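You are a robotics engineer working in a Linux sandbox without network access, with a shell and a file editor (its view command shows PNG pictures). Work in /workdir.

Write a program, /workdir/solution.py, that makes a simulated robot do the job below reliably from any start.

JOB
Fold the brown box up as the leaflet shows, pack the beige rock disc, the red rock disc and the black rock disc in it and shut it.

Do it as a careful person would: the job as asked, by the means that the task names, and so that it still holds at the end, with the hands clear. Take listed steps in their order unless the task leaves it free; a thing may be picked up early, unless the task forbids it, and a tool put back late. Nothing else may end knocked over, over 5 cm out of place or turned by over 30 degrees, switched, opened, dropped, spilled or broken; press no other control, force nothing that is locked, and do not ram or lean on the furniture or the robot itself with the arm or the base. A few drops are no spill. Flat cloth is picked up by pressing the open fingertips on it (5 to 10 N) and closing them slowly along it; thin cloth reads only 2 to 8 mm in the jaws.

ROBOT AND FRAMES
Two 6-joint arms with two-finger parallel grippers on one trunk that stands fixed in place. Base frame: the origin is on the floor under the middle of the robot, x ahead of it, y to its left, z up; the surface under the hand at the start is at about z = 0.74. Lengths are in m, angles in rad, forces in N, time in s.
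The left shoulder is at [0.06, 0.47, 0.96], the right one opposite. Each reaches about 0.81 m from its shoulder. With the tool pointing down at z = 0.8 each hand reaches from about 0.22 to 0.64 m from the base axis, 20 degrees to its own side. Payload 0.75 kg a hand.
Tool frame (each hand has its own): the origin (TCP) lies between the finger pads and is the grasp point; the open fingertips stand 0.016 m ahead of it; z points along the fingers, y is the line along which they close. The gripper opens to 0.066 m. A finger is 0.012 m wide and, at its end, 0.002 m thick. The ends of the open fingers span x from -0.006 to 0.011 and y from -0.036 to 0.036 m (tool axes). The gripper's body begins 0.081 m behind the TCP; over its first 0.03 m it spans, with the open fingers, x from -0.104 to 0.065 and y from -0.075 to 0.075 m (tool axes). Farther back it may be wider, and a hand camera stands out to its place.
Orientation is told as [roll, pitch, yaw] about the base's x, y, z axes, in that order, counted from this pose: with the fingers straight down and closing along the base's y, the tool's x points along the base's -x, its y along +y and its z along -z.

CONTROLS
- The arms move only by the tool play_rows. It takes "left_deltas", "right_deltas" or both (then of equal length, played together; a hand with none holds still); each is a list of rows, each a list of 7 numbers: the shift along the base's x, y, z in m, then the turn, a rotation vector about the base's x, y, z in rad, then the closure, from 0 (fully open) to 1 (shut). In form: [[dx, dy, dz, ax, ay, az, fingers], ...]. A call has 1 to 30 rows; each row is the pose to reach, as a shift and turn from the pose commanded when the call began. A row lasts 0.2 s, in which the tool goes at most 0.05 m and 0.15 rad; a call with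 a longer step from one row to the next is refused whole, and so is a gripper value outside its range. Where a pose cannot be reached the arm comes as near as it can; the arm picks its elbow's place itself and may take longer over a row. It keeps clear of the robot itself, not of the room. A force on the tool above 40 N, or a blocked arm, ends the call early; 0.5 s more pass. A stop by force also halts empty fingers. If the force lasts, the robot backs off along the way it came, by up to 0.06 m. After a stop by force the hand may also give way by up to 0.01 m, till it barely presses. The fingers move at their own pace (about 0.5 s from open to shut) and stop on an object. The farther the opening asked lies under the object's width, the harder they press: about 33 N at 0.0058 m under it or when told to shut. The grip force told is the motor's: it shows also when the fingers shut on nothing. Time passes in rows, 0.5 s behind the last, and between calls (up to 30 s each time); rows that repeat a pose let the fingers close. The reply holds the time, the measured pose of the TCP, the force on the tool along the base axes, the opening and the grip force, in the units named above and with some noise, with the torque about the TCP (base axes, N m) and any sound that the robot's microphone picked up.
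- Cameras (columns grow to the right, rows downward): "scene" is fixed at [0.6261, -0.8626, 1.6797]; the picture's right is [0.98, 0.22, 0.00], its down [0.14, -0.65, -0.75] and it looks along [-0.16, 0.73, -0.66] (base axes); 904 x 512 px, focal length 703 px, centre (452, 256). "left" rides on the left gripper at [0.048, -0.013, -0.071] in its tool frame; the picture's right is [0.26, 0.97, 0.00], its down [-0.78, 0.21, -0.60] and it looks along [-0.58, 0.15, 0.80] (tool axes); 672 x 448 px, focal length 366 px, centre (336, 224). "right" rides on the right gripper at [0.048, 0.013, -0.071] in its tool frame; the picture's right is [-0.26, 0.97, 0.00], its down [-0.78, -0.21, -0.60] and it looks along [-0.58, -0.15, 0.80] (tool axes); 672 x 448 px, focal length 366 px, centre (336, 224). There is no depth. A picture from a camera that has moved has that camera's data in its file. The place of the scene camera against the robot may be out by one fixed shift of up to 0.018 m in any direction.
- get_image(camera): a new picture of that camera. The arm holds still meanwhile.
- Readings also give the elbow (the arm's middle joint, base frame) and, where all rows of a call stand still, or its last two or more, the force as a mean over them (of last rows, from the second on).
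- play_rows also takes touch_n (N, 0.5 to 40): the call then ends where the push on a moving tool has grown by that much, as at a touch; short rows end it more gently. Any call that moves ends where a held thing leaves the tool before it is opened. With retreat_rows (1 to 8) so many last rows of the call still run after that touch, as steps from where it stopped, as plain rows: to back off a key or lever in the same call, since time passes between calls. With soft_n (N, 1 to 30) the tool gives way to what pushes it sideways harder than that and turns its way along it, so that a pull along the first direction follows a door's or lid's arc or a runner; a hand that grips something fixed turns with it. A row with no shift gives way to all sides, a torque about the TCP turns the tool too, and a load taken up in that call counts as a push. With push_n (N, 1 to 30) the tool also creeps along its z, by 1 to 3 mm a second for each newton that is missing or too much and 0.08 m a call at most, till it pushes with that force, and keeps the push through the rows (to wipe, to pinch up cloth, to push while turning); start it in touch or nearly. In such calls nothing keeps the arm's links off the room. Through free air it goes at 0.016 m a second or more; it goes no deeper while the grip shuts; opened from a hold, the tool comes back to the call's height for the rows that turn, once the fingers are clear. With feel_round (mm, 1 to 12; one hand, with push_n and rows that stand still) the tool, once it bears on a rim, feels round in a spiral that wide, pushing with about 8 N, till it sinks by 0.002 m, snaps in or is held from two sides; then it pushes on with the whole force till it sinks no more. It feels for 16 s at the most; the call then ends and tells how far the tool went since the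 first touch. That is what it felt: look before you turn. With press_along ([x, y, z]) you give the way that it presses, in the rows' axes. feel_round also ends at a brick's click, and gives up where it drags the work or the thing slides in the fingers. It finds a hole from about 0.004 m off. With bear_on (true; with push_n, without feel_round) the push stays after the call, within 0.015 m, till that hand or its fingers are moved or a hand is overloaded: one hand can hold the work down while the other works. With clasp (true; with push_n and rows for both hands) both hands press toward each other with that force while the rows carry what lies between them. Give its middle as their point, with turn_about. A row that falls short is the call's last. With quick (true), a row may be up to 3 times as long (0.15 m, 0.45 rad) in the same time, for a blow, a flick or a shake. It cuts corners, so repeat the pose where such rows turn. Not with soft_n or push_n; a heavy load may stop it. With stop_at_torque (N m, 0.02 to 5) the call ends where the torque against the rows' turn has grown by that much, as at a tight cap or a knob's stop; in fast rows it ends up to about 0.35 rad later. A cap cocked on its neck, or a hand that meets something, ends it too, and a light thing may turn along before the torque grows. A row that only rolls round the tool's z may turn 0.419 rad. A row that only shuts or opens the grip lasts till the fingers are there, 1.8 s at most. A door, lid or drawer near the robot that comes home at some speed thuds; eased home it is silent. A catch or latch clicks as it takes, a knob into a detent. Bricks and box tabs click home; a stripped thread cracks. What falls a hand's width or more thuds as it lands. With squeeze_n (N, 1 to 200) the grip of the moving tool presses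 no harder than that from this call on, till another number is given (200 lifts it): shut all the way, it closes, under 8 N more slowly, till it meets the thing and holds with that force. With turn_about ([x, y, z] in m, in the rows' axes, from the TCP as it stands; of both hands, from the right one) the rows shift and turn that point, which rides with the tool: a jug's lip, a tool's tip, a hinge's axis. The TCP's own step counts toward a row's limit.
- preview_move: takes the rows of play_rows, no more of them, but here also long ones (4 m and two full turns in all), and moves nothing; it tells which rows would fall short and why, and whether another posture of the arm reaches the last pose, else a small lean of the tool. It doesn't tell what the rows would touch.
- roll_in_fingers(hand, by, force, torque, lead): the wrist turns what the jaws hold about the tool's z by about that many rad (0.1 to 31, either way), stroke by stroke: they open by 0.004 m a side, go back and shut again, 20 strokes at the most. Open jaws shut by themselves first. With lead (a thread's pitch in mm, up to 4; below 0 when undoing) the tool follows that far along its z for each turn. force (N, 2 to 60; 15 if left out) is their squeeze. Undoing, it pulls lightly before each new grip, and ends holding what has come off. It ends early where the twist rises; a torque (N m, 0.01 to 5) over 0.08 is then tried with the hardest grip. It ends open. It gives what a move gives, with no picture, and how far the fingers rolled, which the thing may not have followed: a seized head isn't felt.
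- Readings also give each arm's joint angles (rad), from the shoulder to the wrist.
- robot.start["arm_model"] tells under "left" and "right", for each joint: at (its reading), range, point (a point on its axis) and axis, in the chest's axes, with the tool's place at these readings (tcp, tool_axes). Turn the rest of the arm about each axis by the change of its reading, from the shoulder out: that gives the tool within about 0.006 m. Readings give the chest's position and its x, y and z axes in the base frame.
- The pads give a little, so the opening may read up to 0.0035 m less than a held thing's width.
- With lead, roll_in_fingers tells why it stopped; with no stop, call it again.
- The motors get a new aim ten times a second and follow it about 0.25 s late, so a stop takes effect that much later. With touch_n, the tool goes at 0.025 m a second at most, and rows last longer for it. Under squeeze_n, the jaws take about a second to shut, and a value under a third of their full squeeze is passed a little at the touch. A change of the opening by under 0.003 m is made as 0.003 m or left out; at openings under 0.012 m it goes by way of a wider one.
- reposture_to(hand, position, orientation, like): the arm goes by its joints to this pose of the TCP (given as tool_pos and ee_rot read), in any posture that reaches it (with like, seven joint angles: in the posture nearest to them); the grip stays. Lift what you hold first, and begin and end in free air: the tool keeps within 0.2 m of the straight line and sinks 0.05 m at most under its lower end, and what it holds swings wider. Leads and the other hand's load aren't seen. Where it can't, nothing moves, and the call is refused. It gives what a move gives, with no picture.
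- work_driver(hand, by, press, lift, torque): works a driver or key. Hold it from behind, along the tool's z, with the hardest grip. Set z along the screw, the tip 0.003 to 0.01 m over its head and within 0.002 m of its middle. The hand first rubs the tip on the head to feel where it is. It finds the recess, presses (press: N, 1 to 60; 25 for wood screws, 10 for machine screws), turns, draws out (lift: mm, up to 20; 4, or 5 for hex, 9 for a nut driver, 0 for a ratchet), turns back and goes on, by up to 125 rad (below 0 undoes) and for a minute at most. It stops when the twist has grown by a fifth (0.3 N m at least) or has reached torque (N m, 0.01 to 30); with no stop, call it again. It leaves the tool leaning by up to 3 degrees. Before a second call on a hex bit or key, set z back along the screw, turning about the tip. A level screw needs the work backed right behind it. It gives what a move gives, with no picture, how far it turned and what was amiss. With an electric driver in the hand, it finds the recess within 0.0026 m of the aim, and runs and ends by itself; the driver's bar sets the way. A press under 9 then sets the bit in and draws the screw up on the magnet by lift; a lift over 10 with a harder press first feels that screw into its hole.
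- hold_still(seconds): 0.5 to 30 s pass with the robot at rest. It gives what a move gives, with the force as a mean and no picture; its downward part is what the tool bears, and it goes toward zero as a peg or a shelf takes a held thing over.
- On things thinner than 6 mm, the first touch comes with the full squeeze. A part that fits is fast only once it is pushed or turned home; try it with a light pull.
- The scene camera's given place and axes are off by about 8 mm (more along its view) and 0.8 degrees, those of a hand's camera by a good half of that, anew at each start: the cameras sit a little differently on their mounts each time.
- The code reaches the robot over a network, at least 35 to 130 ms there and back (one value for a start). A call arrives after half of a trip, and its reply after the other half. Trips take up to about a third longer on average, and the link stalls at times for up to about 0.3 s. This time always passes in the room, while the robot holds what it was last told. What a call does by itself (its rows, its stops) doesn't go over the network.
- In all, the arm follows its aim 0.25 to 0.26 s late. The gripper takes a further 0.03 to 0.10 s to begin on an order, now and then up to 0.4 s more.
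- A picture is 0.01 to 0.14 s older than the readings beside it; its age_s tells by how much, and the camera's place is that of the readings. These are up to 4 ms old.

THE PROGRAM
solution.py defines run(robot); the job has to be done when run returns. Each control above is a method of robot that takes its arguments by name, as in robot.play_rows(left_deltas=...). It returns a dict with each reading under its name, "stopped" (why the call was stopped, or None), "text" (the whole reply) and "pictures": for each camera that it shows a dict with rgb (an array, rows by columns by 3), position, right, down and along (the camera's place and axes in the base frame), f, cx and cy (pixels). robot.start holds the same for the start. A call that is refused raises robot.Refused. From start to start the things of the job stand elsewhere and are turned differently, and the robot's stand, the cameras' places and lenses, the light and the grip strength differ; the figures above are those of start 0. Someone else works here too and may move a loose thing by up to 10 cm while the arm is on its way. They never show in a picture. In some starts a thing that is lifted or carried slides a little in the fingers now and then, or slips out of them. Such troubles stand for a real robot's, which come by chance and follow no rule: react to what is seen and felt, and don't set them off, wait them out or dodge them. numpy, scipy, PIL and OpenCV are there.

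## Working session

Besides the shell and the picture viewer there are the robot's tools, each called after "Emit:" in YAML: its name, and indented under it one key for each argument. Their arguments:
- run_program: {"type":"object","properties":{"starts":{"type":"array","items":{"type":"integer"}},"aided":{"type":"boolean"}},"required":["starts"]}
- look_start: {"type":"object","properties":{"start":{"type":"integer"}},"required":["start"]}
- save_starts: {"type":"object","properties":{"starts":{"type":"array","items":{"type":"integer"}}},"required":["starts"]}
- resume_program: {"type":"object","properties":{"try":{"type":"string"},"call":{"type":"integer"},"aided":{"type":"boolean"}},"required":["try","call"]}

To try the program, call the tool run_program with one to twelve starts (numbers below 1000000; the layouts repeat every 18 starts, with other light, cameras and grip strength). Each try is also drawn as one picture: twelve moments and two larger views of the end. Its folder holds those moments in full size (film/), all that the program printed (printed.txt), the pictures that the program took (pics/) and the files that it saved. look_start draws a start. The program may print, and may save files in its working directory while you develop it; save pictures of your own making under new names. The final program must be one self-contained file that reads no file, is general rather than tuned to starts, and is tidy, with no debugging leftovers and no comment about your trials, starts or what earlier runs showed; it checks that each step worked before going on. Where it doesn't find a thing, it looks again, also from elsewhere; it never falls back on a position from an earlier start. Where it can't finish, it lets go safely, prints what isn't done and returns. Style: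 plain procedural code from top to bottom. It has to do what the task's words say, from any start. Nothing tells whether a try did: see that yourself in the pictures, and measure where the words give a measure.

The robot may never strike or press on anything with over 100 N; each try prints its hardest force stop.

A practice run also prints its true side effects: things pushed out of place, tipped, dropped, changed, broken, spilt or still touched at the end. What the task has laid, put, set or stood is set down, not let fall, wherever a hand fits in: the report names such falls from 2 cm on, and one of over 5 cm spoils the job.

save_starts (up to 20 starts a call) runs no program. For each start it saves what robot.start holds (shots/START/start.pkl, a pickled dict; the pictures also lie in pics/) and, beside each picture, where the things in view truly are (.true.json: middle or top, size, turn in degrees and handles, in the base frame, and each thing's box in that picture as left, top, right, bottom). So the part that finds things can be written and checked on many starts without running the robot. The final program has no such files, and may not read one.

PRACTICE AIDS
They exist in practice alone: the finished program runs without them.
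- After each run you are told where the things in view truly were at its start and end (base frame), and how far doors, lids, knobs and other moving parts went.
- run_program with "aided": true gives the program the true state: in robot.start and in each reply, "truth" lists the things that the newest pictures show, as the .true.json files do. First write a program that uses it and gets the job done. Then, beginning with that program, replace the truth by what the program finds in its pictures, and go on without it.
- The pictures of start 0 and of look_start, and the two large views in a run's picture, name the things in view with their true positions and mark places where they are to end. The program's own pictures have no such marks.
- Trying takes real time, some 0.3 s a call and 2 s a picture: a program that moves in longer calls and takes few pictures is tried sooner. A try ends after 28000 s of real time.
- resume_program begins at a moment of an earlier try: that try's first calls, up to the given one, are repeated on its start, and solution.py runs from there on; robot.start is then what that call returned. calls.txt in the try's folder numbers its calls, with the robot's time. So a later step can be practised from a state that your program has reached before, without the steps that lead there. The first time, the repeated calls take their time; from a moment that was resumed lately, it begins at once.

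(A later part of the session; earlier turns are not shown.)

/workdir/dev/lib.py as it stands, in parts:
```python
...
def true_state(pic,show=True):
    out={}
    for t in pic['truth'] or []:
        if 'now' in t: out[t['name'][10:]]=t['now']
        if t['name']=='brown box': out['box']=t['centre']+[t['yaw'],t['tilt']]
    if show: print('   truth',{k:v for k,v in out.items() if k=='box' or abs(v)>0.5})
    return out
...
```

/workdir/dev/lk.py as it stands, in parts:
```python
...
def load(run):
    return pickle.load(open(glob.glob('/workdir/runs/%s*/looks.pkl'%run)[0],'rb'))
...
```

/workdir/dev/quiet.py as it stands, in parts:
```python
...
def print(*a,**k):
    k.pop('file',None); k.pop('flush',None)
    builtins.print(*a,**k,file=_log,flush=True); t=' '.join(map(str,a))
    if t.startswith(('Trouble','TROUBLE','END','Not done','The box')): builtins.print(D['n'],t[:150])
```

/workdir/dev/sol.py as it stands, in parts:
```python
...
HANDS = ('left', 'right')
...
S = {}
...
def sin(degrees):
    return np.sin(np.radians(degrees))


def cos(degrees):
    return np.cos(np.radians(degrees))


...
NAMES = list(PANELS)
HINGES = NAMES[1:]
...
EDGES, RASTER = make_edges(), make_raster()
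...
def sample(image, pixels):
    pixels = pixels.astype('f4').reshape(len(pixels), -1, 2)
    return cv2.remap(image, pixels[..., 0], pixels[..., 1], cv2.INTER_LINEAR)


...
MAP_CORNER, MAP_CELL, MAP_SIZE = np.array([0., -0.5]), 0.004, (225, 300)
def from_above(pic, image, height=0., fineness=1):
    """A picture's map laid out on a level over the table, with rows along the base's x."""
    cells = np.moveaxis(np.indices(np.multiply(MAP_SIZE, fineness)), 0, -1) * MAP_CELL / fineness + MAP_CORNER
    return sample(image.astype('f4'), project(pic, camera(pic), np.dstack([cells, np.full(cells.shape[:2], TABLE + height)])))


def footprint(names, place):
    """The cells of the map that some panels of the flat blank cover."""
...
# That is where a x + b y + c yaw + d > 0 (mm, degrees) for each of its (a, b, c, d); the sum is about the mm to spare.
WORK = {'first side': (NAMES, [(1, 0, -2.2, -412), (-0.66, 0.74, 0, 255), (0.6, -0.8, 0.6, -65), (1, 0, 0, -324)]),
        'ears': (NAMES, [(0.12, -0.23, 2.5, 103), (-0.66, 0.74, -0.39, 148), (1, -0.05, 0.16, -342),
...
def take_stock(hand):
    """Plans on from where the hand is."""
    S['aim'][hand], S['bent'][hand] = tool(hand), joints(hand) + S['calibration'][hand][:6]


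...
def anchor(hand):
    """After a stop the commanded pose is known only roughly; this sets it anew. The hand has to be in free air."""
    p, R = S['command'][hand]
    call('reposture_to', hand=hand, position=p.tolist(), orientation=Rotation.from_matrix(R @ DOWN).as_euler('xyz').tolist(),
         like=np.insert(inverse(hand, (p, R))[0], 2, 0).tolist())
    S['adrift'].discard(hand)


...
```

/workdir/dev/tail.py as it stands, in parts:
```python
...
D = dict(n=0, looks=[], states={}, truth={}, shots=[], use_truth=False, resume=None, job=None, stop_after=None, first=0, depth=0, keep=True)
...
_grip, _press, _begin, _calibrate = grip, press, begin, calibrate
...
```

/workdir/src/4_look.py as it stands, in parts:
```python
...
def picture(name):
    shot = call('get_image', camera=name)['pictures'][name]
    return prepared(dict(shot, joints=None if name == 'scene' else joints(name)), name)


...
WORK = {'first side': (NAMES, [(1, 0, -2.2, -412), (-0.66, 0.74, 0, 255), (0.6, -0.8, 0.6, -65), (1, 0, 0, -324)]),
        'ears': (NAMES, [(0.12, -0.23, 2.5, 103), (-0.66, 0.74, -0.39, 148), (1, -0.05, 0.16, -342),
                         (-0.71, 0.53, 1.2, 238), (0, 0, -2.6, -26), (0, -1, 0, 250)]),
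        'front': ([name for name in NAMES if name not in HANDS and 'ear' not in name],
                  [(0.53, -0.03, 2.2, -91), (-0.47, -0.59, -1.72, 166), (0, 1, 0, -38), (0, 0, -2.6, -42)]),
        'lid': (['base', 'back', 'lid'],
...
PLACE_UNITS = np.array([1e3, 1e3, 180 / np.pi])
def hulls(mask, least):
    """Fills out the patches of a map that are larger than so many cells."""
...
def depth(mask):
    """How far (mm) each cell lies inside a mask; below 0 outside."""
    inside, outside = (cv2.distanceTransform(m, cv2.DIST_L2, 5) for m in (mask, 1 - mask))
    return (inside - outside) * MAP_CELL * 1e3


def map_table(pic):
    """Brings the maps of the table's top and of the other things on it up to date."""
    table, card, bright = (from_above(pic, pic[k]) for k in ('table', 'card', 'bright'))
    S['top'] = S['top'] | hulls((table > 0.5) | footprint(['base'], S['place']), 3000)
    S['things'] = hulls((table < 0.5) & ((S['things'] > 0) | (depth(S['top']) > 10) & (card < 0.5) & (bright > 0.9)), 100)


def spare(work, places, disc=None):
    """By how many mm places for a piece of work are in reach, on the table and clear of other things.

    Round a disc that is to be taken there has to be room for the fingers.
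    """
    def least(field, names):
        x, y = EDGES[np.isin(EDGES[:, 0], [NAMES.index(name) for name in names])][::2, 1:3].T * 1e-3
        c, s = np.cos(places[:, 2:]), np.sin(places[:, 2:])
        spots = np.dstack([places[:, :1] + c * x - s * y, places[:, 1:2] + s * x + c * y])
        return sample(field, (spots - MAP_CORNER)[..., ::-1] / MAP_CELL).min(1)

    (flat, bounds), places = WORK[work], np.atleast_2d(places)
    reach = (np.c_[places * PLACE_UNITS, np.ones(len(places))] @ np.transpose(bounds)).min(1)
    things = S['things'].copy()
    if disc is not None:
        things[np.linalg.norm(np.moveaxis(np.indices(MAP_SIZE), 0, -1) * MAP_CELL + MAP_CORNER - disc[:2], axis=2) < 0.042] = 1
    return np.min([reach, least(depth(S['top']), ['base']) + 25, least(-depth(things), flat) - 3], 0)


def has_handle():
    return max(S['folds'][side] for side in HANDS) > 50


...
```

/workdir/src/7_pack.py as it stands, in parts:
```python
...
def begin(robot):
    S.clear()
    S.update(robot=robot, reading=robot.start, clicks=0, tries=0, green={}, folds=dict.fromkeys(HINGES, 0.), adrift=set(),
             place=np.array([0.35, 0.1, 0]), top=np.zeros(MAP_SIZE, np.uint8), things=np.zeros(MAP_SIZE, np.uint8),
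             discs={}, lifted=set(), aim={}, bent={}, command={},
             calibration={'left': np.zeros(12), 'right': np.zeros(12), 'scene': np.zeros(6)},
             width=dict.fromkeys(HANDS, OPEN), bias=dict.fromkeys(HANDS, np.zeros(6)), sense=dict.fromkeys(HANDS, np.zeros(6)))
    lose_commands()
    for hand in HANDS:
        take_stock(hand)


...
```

```bash
cd /workdir; sed -n 200,545p src/6_fold.py; cat dev/x13.py; uptime; nproc
```

```text
    raise Trouble(f'the {side} side does not come up')


def crease_side(side, force):
    """The outer finger takes the standing wall over to the inside and presses it down there for a while."""
    def pose(angle, s, psi, out=0, up=0):
        r = np.interp(angle, [75, 136], [28, 34])
        return at_side(side, r * cos(angle) + HALF * sin(angle) + out, 0,
                       HALF + r * sin(angle) - HALF * cos(angle) + 3 * abs(sin(psi)) + up, 0, OPEN / 2, s, psi)

    start = min(S['folds'][side], 88)
    s, psi = choose('left', either_way(range(-25, 26, 5)),
                    lambda *way: [pose(start, *way, 14, 30), pose(start, *way, 14), pose(151, *way)],
                    lambda s, psi: 0.03 * abs(psi))
    travel('left', pose(start, s, psi, 14, 10), OPEN)
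    trim('left')
    drive({'left': [pose(start, s, psi, out) for out in (13, 7)] + [pose(a, s, psi) for a, in blend([[start], [136]], 5.5)]
           + [row(pose(136 + 15 * k, s, psi), None, force * k, s * OPEN / 2) for k in (0.25, 0.5, 0.75, 1, 1)]})
    wait(10)
    drive({'left': [pose(a, s, psi) for a in np.linspace(151, 100, 7)] + [pose(100, s, psi, 12, up) for up in (5, 25, 50)]})
    look({side: 90, side + ' front ear': -20, side + ' back ear': -20})


def roll_ear(side, end):
    """Takes an ear by its faces and rolls it in as far as the finger between it and the wall allows."""
    name, sx, sy = f'{side} {end} ear', -SIDE[side], 1 if end == 'back' else -1
    start, wall = S['folds'][name], S['folds'][side]

    def pose(angle, s, slant, up=0):
        R, t = folded({side: np.interp(angle, [0, 40], [wall, 87]), name: angle})[name]
        Q = folded({side: 88, name: angle})[name][0]
        return at(R @ [sx * 120.5, sy * 89.3, 0] + t + UP * up, axes(Q @ [-sx * cos(slant), sy * sin(slant), 0], s * Q[:, 2]))

    way = choose('left', either_way((-10, 0, 10, 20)),
                 lambda *way: [pose(start, *way, 40)] + [pose(a, *way) for a in np.linspace(start, 158, 7)],
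                 lambda s, slant: 0.017 * abs(slant))
    travel('left', pose(start, *way, 35), 36)
    trim('left')
    move('left', pose(start, *way))
    if 0.8 < grip('left', 16) < 9:
        drive({'left': [pose(a, *way) for a, in blend([[start], [158], [158]], 8)]})
        wait(2)
        drive({'left': [pose(a, *way) for a, in blend([[158], [84]], 8)]})
        start = 82
    lift('left', 60, 24)
    look({name: start})


def tuck_ear(side, end, goal):
    """With one finger outside the wall, the other draws the rolled ear on, nearly flat against the wall."""
    name, sy = f'{side} {end} ear', 1 if end == 'back' else -1

    def jaws(y, inner, outer, s, psi, z=19):
        return row(at_side(side, inner, sy * (58.3 + y), z, 0, (inner - outer) / 2, s, psi), outer - inner)

    keys = [(16 + 48 * cos(S['folds'][name] - 6) / sin(S['folds'][name] - 6), -35, 15), (2, -35, 14), (-10, -35, 11),
            (-20, -31, 5), (-30, -23, 2), (-35, 42 * sin(goal) / cos(goal) - HALF, HALF)]
    back = [(-35, -18, 2), (-35, -26, 3), (-35, -34, 4), (-36, -42, 5), (-38, -49, 6), (-40, -55, 8)]
    way = choose('left', either_way(range(-15, 16, 5)),
                 lambda *way: [jaws(*keys[k], *way, z) for k in (0, 1, -1) for z in (19, 60)], lambda s, psi: 0.03 * abs(psi))
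    travel('left', jaws(*keys[0], *way, 55)[:2], 50, 70)
    trim('left')
    drive({'left': [jaws(*keys[0], *way, z) for z in (42, 30)] + [jaws(*key, *way) for key in blend(keys + keys[-1:] * 5, 7)]
           + [jaws(*key, *way) for key in back] + [jaws(*back[-1], *way, z) for z in (19, 30, 45, 60, 80)]})
    look({name: 88})


def fold_sides():
    look({side: S['folds'][side] for side in HANDS})
    stand_side('left', pin_corner)
    park('right')
    stand_side('right', pin_blank)
    for side in HANDS:
        for force in (15, 19, 23):
            if S['folds'][side] < 87:
                stand_side(side, pin_blank)
                pin_blank()
                crease_side(side, force)
        if S['folds'][side] < 84:
            raise Trouble(f'the {side} side does not stay up')


def fold_ears():
    for end in ('back', 'front'):
        for side in HANDS:
            name, goal = f'{side} {end} ear', 168 if end == 'back' else 164
            for _ in range(5):
                if S['folds'][name] < 84:
                    pin_blank()
                if S['folds'][name] < 60:
                    roll_ear(side, end)
                elif S['folds'][name] < 84:
                    tuck_ear(side, end, goal)
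                    goal = min(goal + 3, 172)
            if S['folds'][name] < 80:
                raise Trouble(f'the {name} does not stay in')
    lift('right')


# ---------------------------------------------------------------- the front wall

def front_jaws(y, z, tilt, width, force=0, x=22):
    """Row for the right hand across the front wall, told by its lower, outer fingertip."""
    return row(astride([x, y, z], [0, 1, 0], tilt, -width / 2, 1, 27), width, force)


def front_stroke(keys, squeeze=None):
    drive({'right': [front_jaws(*key) for key in blend([(*key, 0)[:5] for key in keys + keys[-1:]], [4, 4, 2.5, 6, 6])]}, squeeze)


def raise_front():
    """The left hand tips the box up for one finger of the right to get under its front, which that then lifts."""
    carry(work_place('front'))
    look(free=False)
    grasp = S['aim']['left']
    tipping = [shifted(swung(grasp, 252, -5 * k), UP * 0.004 * k) for k in (0, 0.25, 0.5, 0.75, 1)]
    drive({'left': tipping + tipping[-1:]})
    travel('right', front_jaws(-180, 16, 50, 60)[:2], 60)
    trim('right')
    front_stroke([(-180, 16, 50, 60), (-165, 12, 50, 60), (-145, 9, 50, 60)], 20)
    drive({'left': tipping[::-1] + tipping[:1]})
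    lift('left', 70, 30)
    look()
    hold_floor()
    front_stroke([(-146, 7, 50, 60), (-143, 14, 50, 56), (-135, 28, 50, 45), (-125, 41, 48, 35), (-113, 53, 45, 26),
                  (-99, 63, 42, 26), (-84, 70, 40, 26), (-70, 73, 38, 26), (-90, 66, 42, 26), (-112, 52, 45, 26),
                  (-135, 36, 45, 26), (-150, 25, 45, 26), (-172, 38, 45, 26), (-190, 30, 45, 26)])
    look({'front': 30, 'top': 0, 'inner': 0}, False)
    if S['folds']['front'] < 20:
        raise Trouble('the front did not come up')


def hold_floor():
    hold('left', (-10, 24), [(-80, 25)], 34, 14 - min(S['tries'], 3))


def front_way():
    """The keys that take the inner wall down: if it is still flat, if it has sprung open again, or if it stands."""
    rolled = S['folds']['top'] + S['folds']['inner']
    if rolled < 45:
        return [(-190, 30, 45, 26), (-170, 20, 45, 0), (-140, 18, 47, 0), (-127, 30, 47, 0), (-130, 33.5, 46, 20),
                (-143, 21, 45, 55), (-133, 23, 45, 62), (-117, 26, 45, 64), (-100, 26, 45, 64), (-86, 23, 45, 64),
                (-75, 20, 43, 62), (-66.5, 12, 44, 59), (-62.8, 11, 38, 53), (-62.8, 11, 25, 45), (-62.8, 11, 14.5, 36)]
    if rolled < 150:
        return [(-130, 26, 45, 64), (-84, 26, 45, 64), (-66, 26, 45, 56), (-63, 21, 40, 46), (-63, 16, 25, 38),
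                (-62.8, 11, 14.5, 34)]
    return [(-80, 62, 2, 56), (-80, 14, 2, 56)]


def roll_front():
    """One finger rolls the inner wall over the raised front, while the other stands the front up."""
    front_stroke(front_way() + [(-62.8, 11, 6.5, 26)], 12)
    if S['folds']['top'] + S['folds']['inner'] < 45:
        wait(5)
        front_stroke([(-62.8, 11, 6.5, 26), (-67, 12, 2, 38, 3)], 200)
        front_stroke([(-67, 12, 2, 38, 3), (-67, 4, 0, 38, 10), (-62.5, 4, 0, 29, 6), (-62.5, 4, 0, 14, 4)])
    else:
        front_stroke([(-62.8, 11, 6.5, 26), (-62.8, 9, 2, 18)])
        front_stroke([(-62.8, 9, 2, 18), (-62.5, 7, 0, 11), (-62.5, 7, 0, 11), (-62.5, 4, 0, 14, 4)], 200)


def click_front():
    """Squeezes the inner wall's foot against the front, and draws it down until its tabs click into their slots.

    The hand pulls outward and a little upward as it squeezes, so that the tabs slide over the base.
    """
    front_stroke([(-62.5, 4, 0, 14, 4), (-58, 4, 0, 0, 2)] + [(-60.5, 5, 0, 0, -3)] * 2, 200)
    for force in (14, 16, 18, 20, 15):
        front_stroke([(-64.5, 5, 0, 17)] * 2 + [(-64.5, 14, 0, 17, -3), (-60, 12, 0, 0, -3)] + [(-60.5, 12, 0, 0, -3)] * 3, 200)
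        if S['clicks'] < 2 and 6 < opening('right') < 13:
            front_stroke([(-60, 12, 0, 0)] * 2 + [(-60, 6, 0, 0, force)] * 2, force)
        if S['clicks'] >= 2:
            break
    front_stroke([(-64, 9, 0, 14), (-80, 9, 0, 60), (-80, 9, 0, 60), (-80, 60, 0, 60)], 200)
    if S['clicks'] < 2:
        raise Trouble('the tabs did not click')


def fold_front():
    if S['clicks'] < 2:
        if S['folds']['front'] < 20:
            raise_front()
        else:
            settle('front')
            hold_floor()
            travel('right', front_jaws(*front_way()[0])[:2], 56)
            trim('right')
        roll_front()
        click_front()
        park('left')
    S['folds'].update(dict.fromkeys(['left', 'right', 'left front ear', 'right front ear', 'front', 'top', 'inner'], 90))
    S['loose'] = []
    look(free=False)
    travel('right', front_jaws(-57, 58, 0, 0)[:2], 0, 60)
    trim('right')
    press('right', front_jaws(-57, 46, 0, 0)[:2], 15)
    lift('right', 20)


# ---------------------------------------------------------------- back wall, lid wings and flap

def on_wing(side, s, slant, back, lid, wing, up=0):
    name, sx = side + ' wing', -SIDE[side]
    z = np.array([-sx * sin(slant), -cos(slant), 0])
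    return on_panel(name, {'back': back, 'lid': lid, name: wing}, np.array([sx * 109, 183, 0]) - z * up, z, [0, 0, s])


def roll_wing(side, s, slant, back, lid, start, goal):
    """Rolls a wing that is in the left hand's jaws, and lets it go."""
    rest = 0.55 * (goal - 11)
    drive({'left': [on_wing(side, s, slant, back, lid, a) for a, in blend([[start], [goal], [goal]], 7)]})
    wait(3)
    drive({'left': [on_wing(side, s, slant, back, lid, a) for a, in blend([[goal], [rest], [rest]], 8)]})
    drive({'left': [row(on_wing(side, s, slant, back, lid, rest, up), 24) for up in (0, 0, 0, 10, 25, 45, 70, 90)]})
    look({side + ' wing': rest, 'back': back - 2, 'lid': lid - 8})


def take_front():
    travel('right', front_jaws(-72, 58, 0, 28)[:2], 28, 60)
    trim('right')
    move('right', front_jaws(-72, 12, 0, 28)[:2])
    if not 6 < grip('right', 25) < 12:
        raise Trouble('the front wall is not in the jaws')


def raise_lid():
    """Tips the box forward to get at the left wing, and by it folds the back wall and the lid; then rolls the wing."""
    bends = [(45, 0), (91, 0), (40, 65), (45, 30)]
    s, = choose('left', [(1,), (-1,)], lambda s: [swung(on_wing('left', s, 25, 0, 0, 0, up), -62.8, 45) for up in (45, 0)]
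                + [on_wing('left', s, 25, *key) for key in blend([(*b, 0) for b in bends] + [(45, 30, 135), (45, 30, 65)], 10)])
    grasp, flat = tool('right'), on_wing('left', s, 25, 0, 0, 0)
    drive({'right': [swung(grasp, -62.8, a) for a, in blend([[0], [45], [45]], 4)]})
    travel('left', swung(on_wing('left', s, 25, 0, 0, 0, 45), -62.8, 45), 46, 250)
    trim('left')
    move('left', swung(flat, -62.8, 45))
    caught = 0.8 < grip('left', 25) < 9
    tilts = [a for a, in blend([[45], [0], [0]], 3)]
    lowering = {'right': [swung(grasp, -62.8, a) for a in tilts] + [row(grasp, None, force) for force in (5, 10)]}
    if not caught:
        drive({'left': [row(swung(on_wing('left', s, 25, 0, 0, 0, up), -62.8, 45), 46) for up in (0, 0, 0, 20, 45)]})
        drive(lowering)
        raise Trouble('the left wing is not in the jaws')
    drive({**lowering, 'left': [swung(on_wing('left', s, 25, 45 - a, 0, 0), -62.8, a) for a in tilts]})
    for a, b, seconds in zip(bends, bends[1:], (4, 3, 0.5)):
        drive({'left': [on_wing('left', s, 25, *key, 0) for key in blend([a, b, b], 5)]})
        wait(seconds)
    roll_wing('left', s, 25, *bends[-1], 0, 135)


def take_wing(side):
    slant, goal = (25, 135) if side == 'left' else (10, 120)
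    folds = S['folds']['back'], S['folds']['lid']
    start = S['folds'][side + ' wing']
    s, = choose('left', [(1,), (-1,)], lambda s: [on_wing(side, s, slant, *folds, *key)
                                                  for key in blend([(start, 50), (start, 0), (goal, 0), (65, 0), (65, 90)], 15)])
    travel('left', on_wing(side, s, slant, *folds, start, 45), 40, 185)
    trim('left')
    move('left', on_wing(side, s, slant, *folds, start))
    if not 0.8 < grip('left', 25) < 9:
        raise Trouble(f'the {side} wing is not in the jaws')
    roll_wing(side, s, slant, *folds, start, goal)


def tuck_wing(side, goal):
    """With one finger behind the lid, the other draws the rolled wing on, nearly flat against the lid."""
    name, sx = side + ' wing', -SIDE[side]

    def jaws(x, inner, outer, s, psi, up=0):
        return row(on_panel('lid', S['folds'], [sx * (92.6 + x), 182 + up, (inner + outer) / 2],
                            [sx * sin(psi), -cos(psi), 0], [0, 0, s]), inner - outer)

    keys = [(20 + 34 * cos(S['folds'][name] - 5), 22, -14), (4, 25, -11), (-6, 25, -6), (-15, 22, -3), (-23, 15, -HALF),
            (-26, HALF - 31 * sin(goal) / cos(goal), -HALF)]
    back = [(-25, 12, -2), (-26, 20, -3), (-28, 30, -5), (-30, 42, -10)]
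    way = choose('left', either_way(range(-10, 11, 5)),
                 lambda *way: [jaws(*key, *way, up) for key in (keys[0], keys[-1], back[-1]) for up in (0, 85)],
                 lambda s, psi: 0.03 * abs(psi))
    travel('left', jaws(*keys[0], *way, 40)[:2], 36, 185)
    trim('left')
    drive({'left': [jaws(*keys[0], *way, up) for up in (25, 10)] + [jaws(*key, *way) for key in blend(keys + keys[-1:] * 8, 5)]
           + [jaws(*key, *way) for key in back] + [jaws(*back[-1], *way, up) for up in (0, 15, 35, 60, 85)]})
    look({name: 92})


def fold_wing(side):
    """Creases a wing till it leans a little inward; one that leans outward would land on the side wall's edge."""
    name, goal = side + ' wing', 171
    for _ in range(5):
        if S['folds'][name] < 45:
            take_wing(side)
        elif S['folds'][name] < 89:
            tuck_wing(side, goal)
            goal = 174
    if S['folds'][name] < 82:
        raise Trouble(f'the {name} does not stay in')


def roll_flap(goal):
    """Rolls the flap only so far that it will still spring against the front wall, which keeps the lid shut."""
    start = S['folds']['back'], S['folds']['lid'], S['folds']['flap']

    def pose(s, back, lid, flap, r=18):
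        return on_panel('flap', {'back': back, 'lid': lid, 'flap': flap}, [-10, 218 + r, 0], [sin(15), -cos(15), 0], [0, 0, s])

    end = 24, 20, 0.55 * (goal - 14)
    keys = blend([start, (8, 3, 60), (8, 3, goal), (8, 3, goal), end, end], 5.5)
    s, = choose('left', [(1,), (-1,)], lambda s: [pose(s, *start, 63)] + [pose(s, *key) for key in keys] + [pose(s, *end, 68)])
    travel('left', pose(s, *start, 63), 40, 200)
    trim('left')
    move('left', pose(s, *start))
    if not 0.8 < grip('left', 25) < 9:
        raise Trouble('the flap is not in the jaws')
    drive({'left': [pose(s, *key) for key in keys] + [row(pose(s, *end, r), 26) for r in (18, 18, 18, 28, 43, 68)]})
    look({'back': 18, 'lid': 22, 'flap': end[2]})


def fold_back():
    if S['folds']['left wing'] < 84:
        settle('front')
        take_front()
        if S['folds']['back'] + S['folds']['lid'] < 25:
            raise_lid()
        else:
            drive({'right': [row(S['aim']['right'], None, force) for force in (5, 10)]})
        fold_wing('left')
        lift('right', 70, 30)
        look()


def fold_lid():
    settle('lid')
    park('left')
    hold('right', (30, 4), [(112, 31)], 64, 20)
    fold_wing('right')
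    for goal in (130, 135, 140):
        if S['folds']['flap'] < 52:
            roll_flap(goal)
    if S['folds']['flap'] < 52:
        raise Trouble('the flap does not stay bent')
    lift('right')
    park('left')


_drive=drive
def state(who):
    D['truth']={}; picture('scene'); pl,f=true_state(); F=D.setdefault('F',{}); F.update(f); keep=S['place']
    if pl is None:
        b=D['truth'].get('brown box'); pl=D['pl'] if b is None else np.r_[b['centre'][:2],D['pl'][2]]
    D['pl']=pl
    slid=np.r_[to_box(from_box([0,0,0],pl))[:2],np.degrees(pl[2]-keep[2])]; S['place']=pl
    R,t=folded(F)['flap']; e=(R@[0,252.5,-HALF]+t)[1:]
    print(D['n'],who,[round(F.get(k,0)) for k in ('back','lid','flap','left wing','right wing')],'slid',slid,'edge',e.round(),*[x for h in HANDS for x in (h[0],tip(h)[1:].round(),(np.array(S['reading'][h+'_ft_force'])@box_axes()).round()[1:])],'d',((tool('left')[0]-S['aim']['left'][0])@box_axes()*1e3)[1:])
    S['place']=keep
def drive(paths,squeeze=None):
    st=[f.name for f in traceback.extract_stack()]; who=st[-2]
    if who=='reach_lid' and D.get('split'):
        for k in range(0,len(paths['left']),D['split']):
            _drive({'left':paths['left'][k:k+D['split']]}); state('key%d'%k)
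        return
    _drive(paths,squeeze)
    if who in('tuck_flap','reach_lid','shut','draw_lid') or (who=='press'): state(who)
def begin(robot):
    _begin(robot)
    old=pickle.load(open('/workdir/runs/165_start484/states.pkl','rb'))[40]
    for k in ('calibration','green','top','things'): S[k]=old[k]
    for h in HANDS: take_stock(h)
    D['truth']={}
    for c in ('scene','left','right'): picture(c)
    pl,f=true_state(); S['place']=pl; S['folds']=dict.fromkeys(HINGES,89.); S['folds'].update(f); D['F']=dict(S['folds'])
    for h in HANDS: anchor(h)
D['first']=7; D['keep']=False
def job():
    for t in range(D.get('ntries',1)):
        S['tries']=t
        if succeeds(STEPS[0][0],take_up,*STEPS[0][1:]): return print('SHUT')
        withdraw()
D['job']=job
 23:24:20 up 12:04,  0 users,  load average: 0.01, 0.09, 0.22
2
```

```bash
cd /workdir; cat dev/t441.py; cat dev/quiet.py; cat dev/tail.py | head -150; cat dev/build.py
```

```text
import sys,pickle,glob; sys.path.insert(0,'/workdir/dev')
import sol; from sol import *
sol.picture=lambda n:None; sol.map_table=lambda p:None
seen={}
for f in sorted(glob.glob('/workdir/runs/1[0-7]?_start*/states.pkl'))[::-1]:
    lay=int(f.split('start')[1].split('/')[0])%18
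    if lay in seen: continue
    try: st=pickle.load(open(f,'rb'))
    except Exception: continue
    ks=[k for k in sorted(st) if 'things' in st[k] and st[k]['things'].shape==MAP_SIZE and st[k]['things'].any()]
    if ks: seen[lay]=st[ks[len(ks)//2]]
for lay in sorted(seen):
    S.clear(); S.update(seen[lay]); S['folds']['left']=90; things=S['things']; out=[]
    for w in WORK:
        S['place']=np.array([0.33,0.12,-1.2])
        S['things']=things*0; a=work_place(w); ra=spare(w,a)[0]
        S['things']=things; b=work_place(w); ma,mb=spare(w,[a,b]); S['things']=things*0; rb=spare(w,b)[0]
        out.append('same %.0f'%ma if np.allclose(a,b) else '%s %.0f/%.0f > %s %.0f/%.0f'%((a*PLACE_UNITS).round().astype(int),ra,ma,(b*PLACE_UNITS).round().astype(int),rb,mb))
    print(lay,' | '.join(out))
import builtins
_log=open('log.txt','w')
def print(*a,**k):
    k.pop('file',None); k.pop('flush',None)
    builtins.print(*a,**k,file=_log,flush=True); t=' '.join(map(str,a))
    if t.startswith(('Trouble','TROUBLE','END','Not done','The box')): builtins.print(D['n'],t[:150])
# ================= development tail =================
import pickle, copy, time, traceback, os
np.set_printoptions(precision=1, suppress=True, linewidth=230)
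D = dict(n=0, looks=[], states={}, truth={}, shots=[], use_truth=False, resume=None, job=None, stop_after=None, first=0, depth=0, keep=True)
TRUE_NAMES = {'left side': 'left', 'right side': 'right', 'front wall': 'front', 'wall top': 'top', 'inner wall': 'inner',
              'back wall': 'back', 'lid flap': 'flap', 'left lid wing': 'left wing', 'right lid wing': 'right wing'}
_call, _look, _run = call, look, run


def call(name, **arguments):
    D['n'] += 1
    try:
        reply = _call(name, **arguments)
    except S['robot'].Refused:
        D['n'] -= 1
        raise
    if name == 'get_image':
        for t in reply.get('truth') or []:
            D['truth'][t['name'] if t['name'] != 'rock disc' else 'disc %d' % len(D['truth'])] = t
        c = arguments['camera']; shot = reply['pictures'][c]
        D['shots'].append(dict({k: v for k, v in shot.items() if k != 'rgb'}, name=c, joints=None if c == 'scene' else joints(c),
                               png=cv2.imencode('.png', shot['rgb'])[1]))
    else:
        extra = [l for l in reply['text'].split('\n') if not l.startswith(('t:', 'left_', 'right_', 'chest', 'left joints', 'right joints', 'stops so far', 'stopped in'))]
        if reply['stopped'] or extra:
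            print('      >>', D['n'], name, reply['stopped'], extra)
    return reply


def true_state():
    T = D['truth']
    folds = {TRUE_NAMES.get(k[10:], k[10:]): t['now'] for k, t in T.items() if 'now' in t and k.startswith('brown box ')}
    pairs = [(p, T[n].get('pivot', T[n]['centre'])[:2]) for n, p in (('brown box', (0, 0)), ('brown box right side', (.0965, 0)), ('brown box left side', (-.0965, 0)),
             ('brown box front wall', (0, -.0615)), ('brown box back wall', (0, .0615))) if n in T]
    if len(pairs) < 3:
        return None, folds
    A, B = (np.array(v) for v in zip(*pairs)); a, b = A - A.mean(0), B - B.mean(0)
    y = np.arctan2((a[:, 0] * b[:, 1] - a[:, 1] * b[:, 0]).sum(), (a * b).sum())
    return np.r_[B.mean(0) - turn(UP, y)[:2, :2] @ A.mean(0), y], folds


def snapshot():
    return copy.deepcopy({k: ({a: b for a, b in v.items() if a not in ('pictures', 'truth')} if k == 'reading' else v) for k, v in S.items() if k != 'robot'})


def look(expected={}, *a, **k):
    before = snapshot(); D['truth'], D['shots'] = {}, []; t = time.process_time(); trouble = None
    try:
        _look(expected, *a, **k)
    except Trouble as e:
        trouble = e
    for c in ('scene', 'left') if D['use_truth'] else ():
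        if not any(s['name'] == c for s in D['shots']):
            picture(c)
    place, folds = true_state()
    if D['keep']:
        D['looks'].append(dict(n=D['n'], by=sys_name(), state=before, expected=dict(expected), shots=D['shots'], place=place, folds=folds,
                               discs=[t['centre'] for k, t in D['truth'].items() if k.startswith('disc ') and 'tray' not in k]))
    old = D.setdefault('folds', {}); shown = {n: '%.0f' % v + ('(%+.0f)' % (S['folds'][n] - v) if abs(S['folds'][n] - v) > 2.5 else '') for n, v in folds.items()
                                              if abs(v - old.get(n, 0)) > 1.5 or (abs(S['folds'][n] - v) > 8 and not D['use_truth'])}
    old.update({n: folds[n] for n in shown})
    k3 = np.array([1e3, 1e3, 57.3])
    print('    %d look' % D['n'], 'moved', (S['place'] if place is None or not D['use_truth'] else place) * k3 - before['place'] * k3,
          *(() if place is None or D['use_truth'] else ('err', (S['place'] - place) * k3)),
          ', '.join(n + ' ' + v for n, v in shown.items()) if folds else {n: round(S['folds'][n]) for n in expected}, 'cpu %.1f' % (time.process_time() - t), *[f for f in [D.pop('fits', [1])] if min(f) < 0.9])
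    if D['use_truth']:
        S['folds'].update(folds)
        S['place'] = S['place'] if place is None else place
    elif trouble:
        raise trouble


def sys_name():
    return traceback.extract_stack()[-3].name


def traced(f):
    def g(*a, **k):
        if f.__name__ not in ('drive',):
            D['states'][D['n']] = D['states'].get(D['n']) or snapshot()
        print('%d t=%.0f %s%s' % (D['n'], S['reading'].get('t', 0), f.__name__, tuple(np.round(x * [1, 1, 57.3 if f.__name__ in ('carry', 'drag') else 1], 3).tolist() if isinstance(x, np.ndarray) else x for x in a if not callable(x))), flush=True)
        return f(*a, **k)
    return g


for _n in D.get('traced', 'overlook drag hold carry bite_side crease_side roll_ear tuck_ear raise_front roll_front click_front take_front raise_lid take_wing tuck_wing roll_flap pack_disc withdraw'.split()):
    globals()[_n] = traced(globals()[_n])
STEPS = tuple((t, traced(f), *x) for t, f, *x in STEPS)


def note(hand, tag=''):
    w = opening(hand)
    print('      .', D['n'], tag, hand, tip(hand, w / 2), tip(hand, -w / 2), 'w %.1f' % w, 'F', np.array(S['reading'][hand + '_ft_force']) @ box_axes(),
          'err', (tool(hand)[0] - S['aim'][hand][0]) @ box_axes() * 1e3)


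_grip, _press, _begin, _calibrate = grip, press, begin, calibrate


def grip(hand, force):
    w = _grip(hand, force); print('      grip %s %.1f' % (hand, w), (tool(hand)[0] - S['aim'][hand][0]) @ box_axes() * 1e3); return w


def calibrate(pics):
    D['looks'].append(dict(n=D['n'], by='calibrate', state=snapshot(), shots=D['shots']))
    _calibrate(pics); place, _ = true_state()
    print('calibrated', {h: np.degrees(S['calibration'][h][:6]) for h in HANDS}, S['place'] * [1e3, 1e3, 57.3], '' if place is None else (S['place'] - place) * [1e3, 1e3, 57.3])


_spot, _measure = spot_disc, measure


def spot_disc(pic, colour):
    foot = _spot(pic, colour); T = [np.array(t['centre']) for k, t in D['truth'].items() if k.startswith('disc ') and 'tray' not in k and 'leaflet' not in k]
    print('      spot', colour, pic['name'], None if foot is None else (foot * 1e3, to_box(foot), min(((foot - t)[:2] * 1e3 for t in T[::-1]), key=np.linalg.norm, default=None)))
    return foot


def measure(*a):
    out = _measure(*a); D.setdefault('fits', []).append(round(float(out[0]), 2)); return out


def begin(robot):
    if not D['resume']:
        return _begin(robot)
    folder, D['n'] = D['resume']
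    S.update(pickle.load(open('/workdir/runs/%s/states.pkl' % folder, 'rb'))[D['n']], robot=robot)


def run(robot):
    global STEPS
    STEPS = STEPS[D['first']:D['stop_after']]
    try:
        if D['job']:
            begin(robot); D['job']()
        else:
            _run(robot)
    except Trouble as e:
        print('TROUBLE', e)
    except Exception:
        traceback.print_exc(file=__import__('sys').stdout)
    D['states'][D['n']] = snapshot()
    print('END calls', D['n'], 't', S['reading'].get('t'))
    pickle.dump(D['states'], open('states.pkl', 'wb')); pickle.dump(D['looks'], open('looks.pkl', 'wb'))
import glob,sys
src=''.join(open(f).read() for f in sorted(glob.glob('/workdir/src/[0-9]_*.py')))
open('/workdir/dev/sol.py','w').write(src)
if len(sys.argv)>1:
    tail='' if sys.argv[1]=='final' else '\n\n'+open('/workdir/dev/tail.py').read()+'\n'+'\n'.join(sys.argv[2:])+'\n'
    open('/workdir/solution.py','w').write(src.rstrip('\n')+'\n'+tail)
```

```bash
cd /workdir; python3 - <<'E'
p='src/4_look.py'; s=open(p).read()
a=s.index("def spare("); b=s.index("def has_handle")
s=s[:a]+'''def spare(work, places, disc=None):
    """By how many mm places for a piece of work are in reach, on the table and clear of other things.

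    Round a disc that is to be taken there has to be room for the fingers.
    """
    def outline(names):
        x, y = EDGES[np.isin(EDGES[:, 0], [NAMES.index(name) for name in names])][::2, 1:3].T * 1e-3
        c, s = np.cos(places[:, 2:]), np.sin(places[:, 2:])
        return np.dstack([places[:, :1] + c * x - s * y, places[:, 1:2] + s * x + c * y])

    def least(field, names):
        return sample(field, (outline(names) - MAP_CORNER)[..., ::-1] / MAP_CELL).min(1)

    (flat, bounds), places = WORK[work], np.atleast_2d(places)
    reach = (np.c_[places * PLACE_UNITS, np.ones(len(places))] @ np.transpose(bounds)).min(1)
    margins = [reach, least(depth(S['top']), ['base']) + 25, least(-depth(S['things']), flat) + 25]
    if disc is not None:
        margins.append(np.linalg.norm(outline(flat) - disc[:2], axis=2).min(1) * 1e3 - 45)
    return np.min(margins, 0)


'''+s[b:]
s=s.replace("    return (inside - outside) * MAP_CELL * 1e3","    return np.clip((inside - outside) * MAP_CELL, -1, 1) * 1e3")
open(p,'w').write(s)
E
python3 dev/build.py; python3 dev/t441.py; grep -n "outline" src/*.py | head; sed -n 400,425p runs/172_start494/calls.txt; cat runs/172_start494/printed.txt | head -20
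```

```text
0 [350 120 -40] 25/16 > [410 165 -40] 25/25 | same 24 | same 22 | same 25
1 same 25 | same 24 | same 22 | same 25
2 same 25 | same 24 | same 22 | same 25
3 same 25 | [380 175 -30] 24/12 > [380 160 -24] 24/24 | same 22 | same 25
4 same 25 | same 24 | same 22 | same 25
5 same 25 | same 24 | same 22 | same 25
6 same 25 | same 24 | same 21 | same 24
7 same 25 | same 24 | same 22 | same 25
8 [350 120 -40] 25/-7 > [410 185 -30] 15/13 | [380 175 -30] 24/4 > [385 205 -30] 27/27 | [325  60 -26] 22/7 > [310  65 -24] 19/19 | same 25
9 same 25 | [380 175 -30] 24/14 > [380 160 -24] 24/24 | same 22 | same 25
10 same 25 | same 24 | same 22 | same 25
11 same 25 | same 24 | same 22 | same 25
12 same 25 | [380 175 -30] 24/3 > [375 155 -20] 22/22 | same 22 | same 25
13 same 25 | same 24 | same 22 | same 25
14 same 25 | same 24 | same 22 | same 25
15 same 25 | same 24 | same 22 | same 24
16 same 25 | same 24 | same 22 | same 25
17 same 25 | [380 175 -30] 24/16 > [380 160 -24] 24/24 | same 22 | same 25
src/2_box.py:8:    """For each panel of the flat blank: its parent, a point on its hinge, the hinge's axis and its outline."""
src/2_box.py:22:        for name, parent, point, axis, outline in (
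src/2_box.py:31:            panels[name] = (parent, point, axis, [(s * x, y) for x, y in outline][::s])
src/2_box.py:32:    return {name: (parent, np.r_[point, 0.], np.r_[axis, 0.], np.array(outline, float))
src/2_box.py:33:            for name, (parent, point, axis, outline) in panels.items()}
src/3_sight.py:6:    for index, (name, (_, _, _, outline)) in enumerate(PANELS.items()):
src/3_sight.py:8:        for ring in [outline] + (SLOTS if name == 'base' else []):
src/3_sight.py:21:    for index, (_, _, _, outline) in enumerate(PANELS.values()):
src/3_sight.py:22:        cv2.fillPoly(raster, [np.round(outline + RASTER_CENTRE).astype('i4')], index)
src/4_look.py:158:    def outline(names):
400 811.9 s play_rows
401 814.1 s play_rows
402 814.2 s get_image
403 815.8 s play_rows
404 815.9 s get_image
405 816.1 s get_image
406 819.8 s play_rows
407 819.8 s get_image
408 821.5 s play_rows
409 822.9 s play_rows
410 825.0 s play_rows
411 827.9 s play_rows
412 828.6 s play_rows
413 830.6 s play_rows
414 832.0 s play_rows
415 832.7 s reposture_to
416 836.3 s play_rows
417 839.7 s play_rows
418 839.8 s get_image
419 840.0 s get_image
420 843.6 s play_rows
421 843.7 s get_image
422 846.5 s play_rows
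423 846.6 s get_image
424 853.5 s play_rows
425 857.1 s play_rows
Trouble while packing the discs: the red disc cannot be packed
Trouble while packing the discs: the box cannot be made out
Trouble while packing the discs: the box cannot be made out
Trouble while packing the discs: the right arm has no room to work here
Trouble while packing the discs: the right arm has no room to work here
Trouble while packing the discs: the right arm has no room to work here
Not done: packing the discs, shutting the box
```

```bash
cd /workdir; cat > dev/t442.py <<'E'
import sys,pickle,glob; sys.path.insert(0,'/workdir/dev')
import sol; from sol import *
sol.picture=lambda n:None; sol.map_table=lambda p:None
res={}
for f in sorted(glob.glob('/workdir/runs/1[0-7]?_start*/states.pkl'))[::-1]:
    lay=int(f.split('start')[1].split('/')[0])%18
    try: st=pickle.load(open(f,'rb'))
    except Exception: continue
    for k in sorted(st):
        s=st[k]
        if 'things' not in s or s['things'].shape!=MAP_SIZE or not s['things'].any(): continue
        F=s['folds']; w='first side' if F['left']<58 else 'ears' if F['right front ear']<80 else 'front' if F['left wing']<80 else 'lid'
        S.clear(); S.update(s); th=S['things']; S['things']=th*0
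        if spare(w,S['place'])[0]<5: continue
        x,y=EDGES[np.isin(EDGES[:,0],[NAMES.index(n) for n in WORK[w][0]])][::2,1:3].T*1e-3; p=S['place']; c,sn=np.cos(p[2]),np.sin(p[2])
        v=sample(-depth(th),(np.dstack([p[0]+c*x-sn*y,p[1]+sn*x+c*y])-MAP_CORNER)[...,::-1]/MAP_CELL).min()
        res.setdefault(lay,{}).setdefault(w,[]).append(v)
for lay in sorted(res): print(lay,{w:(int(min(v)),int(np.median(v))) for w,v in res[lay].items()})
E
time python3 dev/t442.py
```

```text
0 {'first side': (-6, -6), 'ears': (10, 16), 'front': (0, 2), 'lid': (32, 35)}
1 {'first side': (-4, -1), 'ears': (45, 47), 'front': (62, 67), 'lid': (66, 93)}
2 {'first side': (-193, -21), 'ears': (-168, -15), 'front': (-129, 26), 'lid': (-129, 43)}
3 {'first side': (21, 24), 'ears': (2, 10), 'front': (58, 64), 'lid': (82, 117)}
4 {'first side': (56, 60), 'ears': (17, 28), 'front': (84, 91), 'lid': (105, 138)}
5 {'first side': (47, 49), 'ears': (6, 13), 'front': (42, 49), 'lid': (46, 81)}
6 {'lid': (71, 86), 'first side': (-4, 0), 'ears': (24, 30), 'front': (15, 18)}
7 {'first side': (76, 76), 'ears': (54, 62), 'front': (85, 90), 'lid': (113, 118)}
8 {'first side': (-23, -23), 'ears': (-23, -20), 'front': (-8, -4), 'lid': (-9, 27)}
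9 {'first side': (7, 11), 'ears': (-3, 5), 'front': (42, 46), 'lid': (47, 51)}
10 {'first side': (45, 51), 'ears': (42, 48), 'front': (42, 52), 'lid': (57, 92)}
11 {'first side': (73, 75), 'ears': (16, 22), 'front': (117, 117), 'lid': (117, 127)}
12 {'first side': (57, 65), 'ears': (-9, -4), 'front': (73, 78), 'lid': (92, 99)}
13 {'first side': (79, 79), 'ears': (89, 98), 'front': (148, 150), 'lid': (145, 172)}
14 {'first side': (-15, -14), 'ears': (12, 21), 'front': (31, 37), 'lid': (15, 57)}
15 {'ears': (24, 27), 'front': (14, 17), 'lid': (13, 42)}
16 {'lid': (25, 61), 'first side': (22, 24), 'ears': (26, 33), 'front': (-2, 4)}
17 {'first side': (72, 73), 'ears': (-5, -4), 'front': (82, 85), 'lid': (99, 127)}
real	0m5.653s
user	0m5.055s
sys	0m0.442s
```

```bash
cd /workdir; python3 - <<'E'
p='src/4_look.py'; s=open(p).read()
s=s.replace('''    """Brings the maps of the table's top and of the other things on it up to date."""
    table, card, bright = (from_above(pic, pic[k]) for k in ('table', 'card', 'bright'))
    S['top'] = S['top'] | hulls((table > 0.5) | footprint(['base'], S['place']), 3000)
    S['things'] = hulls((table < 0.5) & ((S['things'] > 0) | (depth(S['top']) > 10) & (card < 0.5) & (bright > 0.9)), 100)
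''','''    """Brings the map of the table's top up to date."""
    S['top'] = S['top'] | hulls((from_above(pic, pic['table']) > 0.5) | footprint(['base'], S['place']), 3000)
''')
a=s.index("def spare("); b=s.index("def has_handle")
s=s[:a]+'''def spare(work, places, disc=None):
    """By how many mm places for a piece of work are in reach and on the table, and leave room for the fingers round a disc."""
    def spots(names):
        x, y = EDGES[np.isin(EDGES[:, 0], [NAMES.index(name) for name in names])][::2, 1:3].T * 1e-3
        c, s = np.cos(places[:, 2:]), np.sin(places[:, 2:])
        return np.dstack([places[:, :1] + c * x - s * y, places[:, 1:2] + s * x + c * y])

    (flat, bounds), places = WORK[work], np.atleast_2d(places)
    margins = [np.c_[places * PLACE_UNITS, np.ones(len(places))] @ np.transpose(bounds),
               sample(depth(S['top']), (spots(['base']) - MAP_CORNER)[..., ::-1] / MAP_CELL) + 25]
    if disc is not None:
        margins.append(np.linalg.norm(spots(flat) - disc[:2], axis=2) * 1e3 - 45)
    return np.hstack(margins).min(1)


'''+s[b:]
open(p,'w').write(s)
p='src/7_pack.py'; s=open(p).read()
s=s.replace('''top=np.zeros(MAP_SIZE, np.uint8), things=np.zeros(MAP_SIZE, np.uint8),
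             discs={}, lifted=set(), aim={}, bent={}, command={},''','''top=np.zeros(MAP_SIZE, np.uint8), discs={}, lifted=set(), aim={}, bent={}, command={},''')
open(p,'w').write(s)
E
grep -n "things" src/*.py; awk 'length>135' src/*.py
cat > dev/x14.py <<'E'
def begin(robot):
    _begin(robot)
    old=pickle.load(open('/workdir/runs/%s/states.pkl'%D['cal'],'rb'))[40]
    for k in ('calibration','green','top'): S[k]=old[k]
    for h in HANDS: take_stock(h)
    D['truth']={}
    for c in ('scene','left'): picture(c)
    pl,f=true_state(); S['place']=pl; S['folds']=dict.fromkeys(HINGES,89.); S['folds'].update(f); S['lifted']=set(D['lifted'])
    for h in HANDS: anchor(h)
D['first']=6; D['keep']=False
E
python3 dev/build.py dev "$(cat dev/quiet.py)" "$(cat dev/x14.py)" "D['cal']='173_start494'; D['lifted']=['beige','red']"; python3 -c "import solution"; sed -n 380,399p runs/172_start494/calls.txt; ls runs/172_start494/pics | tail -150 | head -40
```

```text
380 773.9 s play_rows
381 776.2 s play_rows
382 778.6 s play_rows
383 780.8 s play_rows
384 782.4 s play_rows
385 783.1 s reposture_to
386 787.1 s play_rows
387 790.5 s play_rows
388 790.6 s get_image
389 791.0 s get_image
390 796.9 s play_rows
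391 797.0 s get_image
392 798.6 s play_rows
393 800.0 s play_rows
394 802.1 s play_rows
395 805.3 s play_rows
396 805.4 s get_image
397 805.5 s get_image
398 806.8 s play_rows
399 809.2 s play_rows
480_right.json
480_right.png
487_right.json
487_right.png
489_right.json
489_right.png
497_right.json
497_right.png
499_right.json
499_right.png
506_right.json
506_right.png
508_right.json
508_right.png
516_right.json
516_right.png
524_scene.json
524_scene.png
525_left.json
525_left.png
527_right.json
527_right.png
529_right.json
529_right.png
531_right.json
531_right.png
538_right.json
538_right.png
540_right.json
540_right.png
548_right.json
548_right.png
550_right.json
550_right.png
557_right.json
557_right.png
559_right.json
559_right.png
566_right.json
566_right.png
```

Emit:
resume_program:
  try: "172_start494"
  call: 417
  aided: true

```text
start 494: the program ran to its end; ended at 1015 s after 83 calls; force stops 0; side effects: none; picture: runs/175_start494/film.png
truly, at the start (base frame, m): brown box middle [0.325, 0.159, 0.741], turned -45.0 degrees; rock disc middle [0.553, -0.154, 0.753], turned 27.0 degrees; brown box inside top [0.326, 0.16, 0.743], turned -45.0 degrees; rock disc middle [0.499, -0.095, 0.753], turned 42.0 degrees; rock disc middle [0.446, -0.035, 0.753], turned 57.0 degrees; brown box back wall middle [0.384, 0.218, 0.741], turned to -0.0 degrees (shut 90.0, open 0.0); brown box lid middle [0.439, 0.273, 0.741], turned to -0.0 degrees (shut 90.0, open 0.0); brown box right front ear middle [0.348, 0.015, 0.741], turned to -0.0 degrees (shut 90.0, open 0.0); brown box left back ear middle [0.3, 0.301, 0.741], turned to 0.0 degrees (shut 90.0, open 0.0); brown box right back ear middle [0.467, 0.134, 0.741], turned to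 0.0 degrees (shut 90.0, open 0.0); brown box left side middle [0.242, 0.243, 0.741], turned to 0.0 degrees (shut 90.0, open 0.0); brown box right side middle [0.408, 0.075, 0.741], turned to 0.0 degrees (shut 90.0, open 0.0); brown box front wall middle [0.266, 0.1, 0.741], turned to -0.0 degrees (shut 90.0, open 0.0); brown box left lid wing middle [0.365, 0.351, 0.741], turned to 0.0 degrees (shut 90.0, open 0.0); brown box right lid wing middle [0.517, 0.198, 0.741], turned to 0.0 degrees (shut 90.0, open 0.0); disc tray middle [0.499, -0.095, 0.744], turned 42.0 degrees
truly, at the end (base frame, m): brown box inside top [0.291, 0.09, 0.743], turned -26.0 degrees; brown box back wall middle [0.317, 0.145, 0.763], turned to 87.2 degrees (shut 90.0, open 0.0); disc box leaflet middle [0.635, 0.492, 0.873], turned -45.0 degrees; brown box lid middle [0.293, 0.095, 0.783], turned to 94.1 degrees (shut 90.0, open 0.0); brown box left lid wing middle [0.21, 0.132, 0.767], turned to 94.0 degrees (shut 90.0, open 0.0); brown box left side middle [0.203, 0.13, 0.763], turned to 91.4 degrees (shut 90.0, open 0.0); brown box right lid wing middle [0.375, 0.054, 0.767], turned to 90.5 degrees (shut 90.0, open 0.0); brown box wall top middle [0.265, 0.036, 0.784], turned to 92.1 degrees (shut 90.0, open 0.0); brown box right side middle [0.377, 0.047, 0.763], turned to 90.1 degrees (shut 90.0, open 0.0); brown box lid flap middle [0.268, 0.044, 0.765], turned to 85.4 degrees (shut 90.0, open 0.0)
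truly, parts that move: brown box back wall turns from 90 (shut) to 0 (open) degrees: -0 at the start, -0.3 to 90.6 on the way, 87.2 at the end; brown box lid turns from 90 (shut) to 0 (open) degrees: -0 at the start, -0 to 94.1 on the way, 94.1 at the end; brown box right front ear turns from 90 (shut) to 0 (open) degrees: -0 at the start, -50.9 to 141.9 on the way, 89.5 at the end; brown box left back ear turns from 90 (shut) to 0 (open) degrees: 0 at the start, -59.4 to 153.8 on the way, 90.5 at the end; brown box right back ear turns from 90 (shut) to 0 (open) degrees: 0 at the start, -51.3 to 151.7 on the way, 89.4 at the end; brown box left side turns from 90 (shut) to 0 (open) degrees: 0 at the start, 0 to 156.6 on the way, 91.4 at the end; brown box right side turns from 90 (shut) to 0 (open) degrees: 0 at the start, 0 to 154.8 on the way, 90.1 at the end; brown box front wall turns from 90 (shut) to 0 (open) degrees: -0 at the start, -2.3 to 90.8 on the way, 89.3 at the end
83 The box is folded, packed and shut.
83 END calls 83 t 1014.8
```

```bash
cd /workdir; cat runs/175_start494/log.txt | cut -c1-200
```

```text
    6 look moved [-3.5  1.2  0.3] err [-3.5  1.2  0.3] top 92, front 89, right front ear 90, right 90, left 91, right back ear 86, left back ear 89, back 18, lid 24, right wing 92, flap 62 cpu 0.5
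6 t=842 pack()
6 t=842 overlook('right', [0.324, 0.06, 0.74], 0.3)
      spot beige right (array([287.4, 100. , 744. ]), array([-50.1,  19.6,   4. ]), array([-5.6, -0. ]))
      spot black right (array([452., -48., 744.]), array([162.7, -41.3,   4. ]), array([-5.,  1.]))
      spot red right None
8 t=843 overlook('right', [0.324, 0.06, 0.74], 0.3)
      spot black right (array([452.8, -48.4, 744. ]), array([163.6, -41.3,   4. ]), array([-4.2,  0.6]))
      spot red right None
      spot black scene (array([452.8, -46.8, 744. ]), array([162.8, -39.9,   4. ]), array([-4.2,  2.2]))
      spot red scene None
      spot black scene (array([452.5, -46.8, 744. ]), array([162.6, -40. ,   4. ]), array([-4.5,  2.2]))
      spot red scene None
13 t=849 overlook('right', [0.58, -0.2, 0.74], 0.3)
      spot black right (array([453., -48., 744.]), array([163.6, -40.9,   4. ]), array([-4.,  1.]))
      spot red right None
15 t=852 overlook('right', [0.56, -0.03, 0.74], 0.3)
      spot black right (array([453.2, -47.6, 744. ]), array([163.6, -40.4,   4. ]), array([-3.8,  1.4]))
      spot red right (array([430. ,   6.6, 744. ]), array([119. ,  -1.9,   4. ]), array([-6. ,  0.6]))
21 t=875 carry([0.3, 0.115, -28.002],)
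      grip left 1.8 [ 0.2 -0.1  2.1]
    28 look moved [ 0.3 -3.7  1.2] err [-3.7  1.3  0.3] inner 87 cpu 0.5
30 t=897 pack_disc('red', 0.055)
      spot red right (array([433.4,   8. , 744. ]), array([165.4, -32.2,   4. ]), array([-2.6,  2. ]))
      grip right 43.6 [1.2 2.2 3.3]
    38 look moved [-0.3  0.   0. ] err [-4.   1.3  0.3] left wing 95(-4) cpu 0.4
41 t=916 overlook('right', [0.3, 0.111, 0.74], 0.3)
      spot black right (array([451. , -46.2, 744. ]), array([205.8, -72.7,   4. ]), array([-7. ,  3.8]))
      spot red right (array([290.2, 159.8, 744. ]), array([-30.6,  38.9,   4. ]), array([-3.8,  7.8]))
43 t=918 overlook('right', [0.3, 0.111, 0.74], 0.3)
      spot black right (array([451.8, -46.2, 744. ]), array([206.5, -72.3,   4. ]), array([-6.2,  3.8]))
45 t=920 pack_disc('black', 0.055)
      spot black right (array([453., -49., 744.]), array([208.8, -74.2,   4. ]), array([-5.,  1.]))
      grip right 40.3 [0.7 2.8 3.4]
    53 look moved [-4.5 -2.9  2.1] err [-3.9  1.4  0.5]  cpu 0.4
56 t=938 overlook('right', [0.295, 0.108, 0.74], 0.3)
      spot black right (array([346.7, 109.8, 744. ]), array([45.9, 22.6,  4. ]), array([-3.3,  1.8]))
    60 look moved [-0.2  0.1 -0.2] err [-4.1  1.5  0.3]  cpu 0.5
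60 t=941 shut()
79 t=998 overlook('left', [0.295, 0.109, 0.74], np.float64(0.2571622292937703))
    82 look moved [ -9.2 -18.    0.1] err [-3.9  1.6  1. ] lid 94(-4), flap 85, back 87, right back ear 89(-4) cpu 10.6 [0.96, 0.86, 0.94, 0.89, 0.96]
The box is folded, packed and shut.
END calls 83 t 1014.8
```

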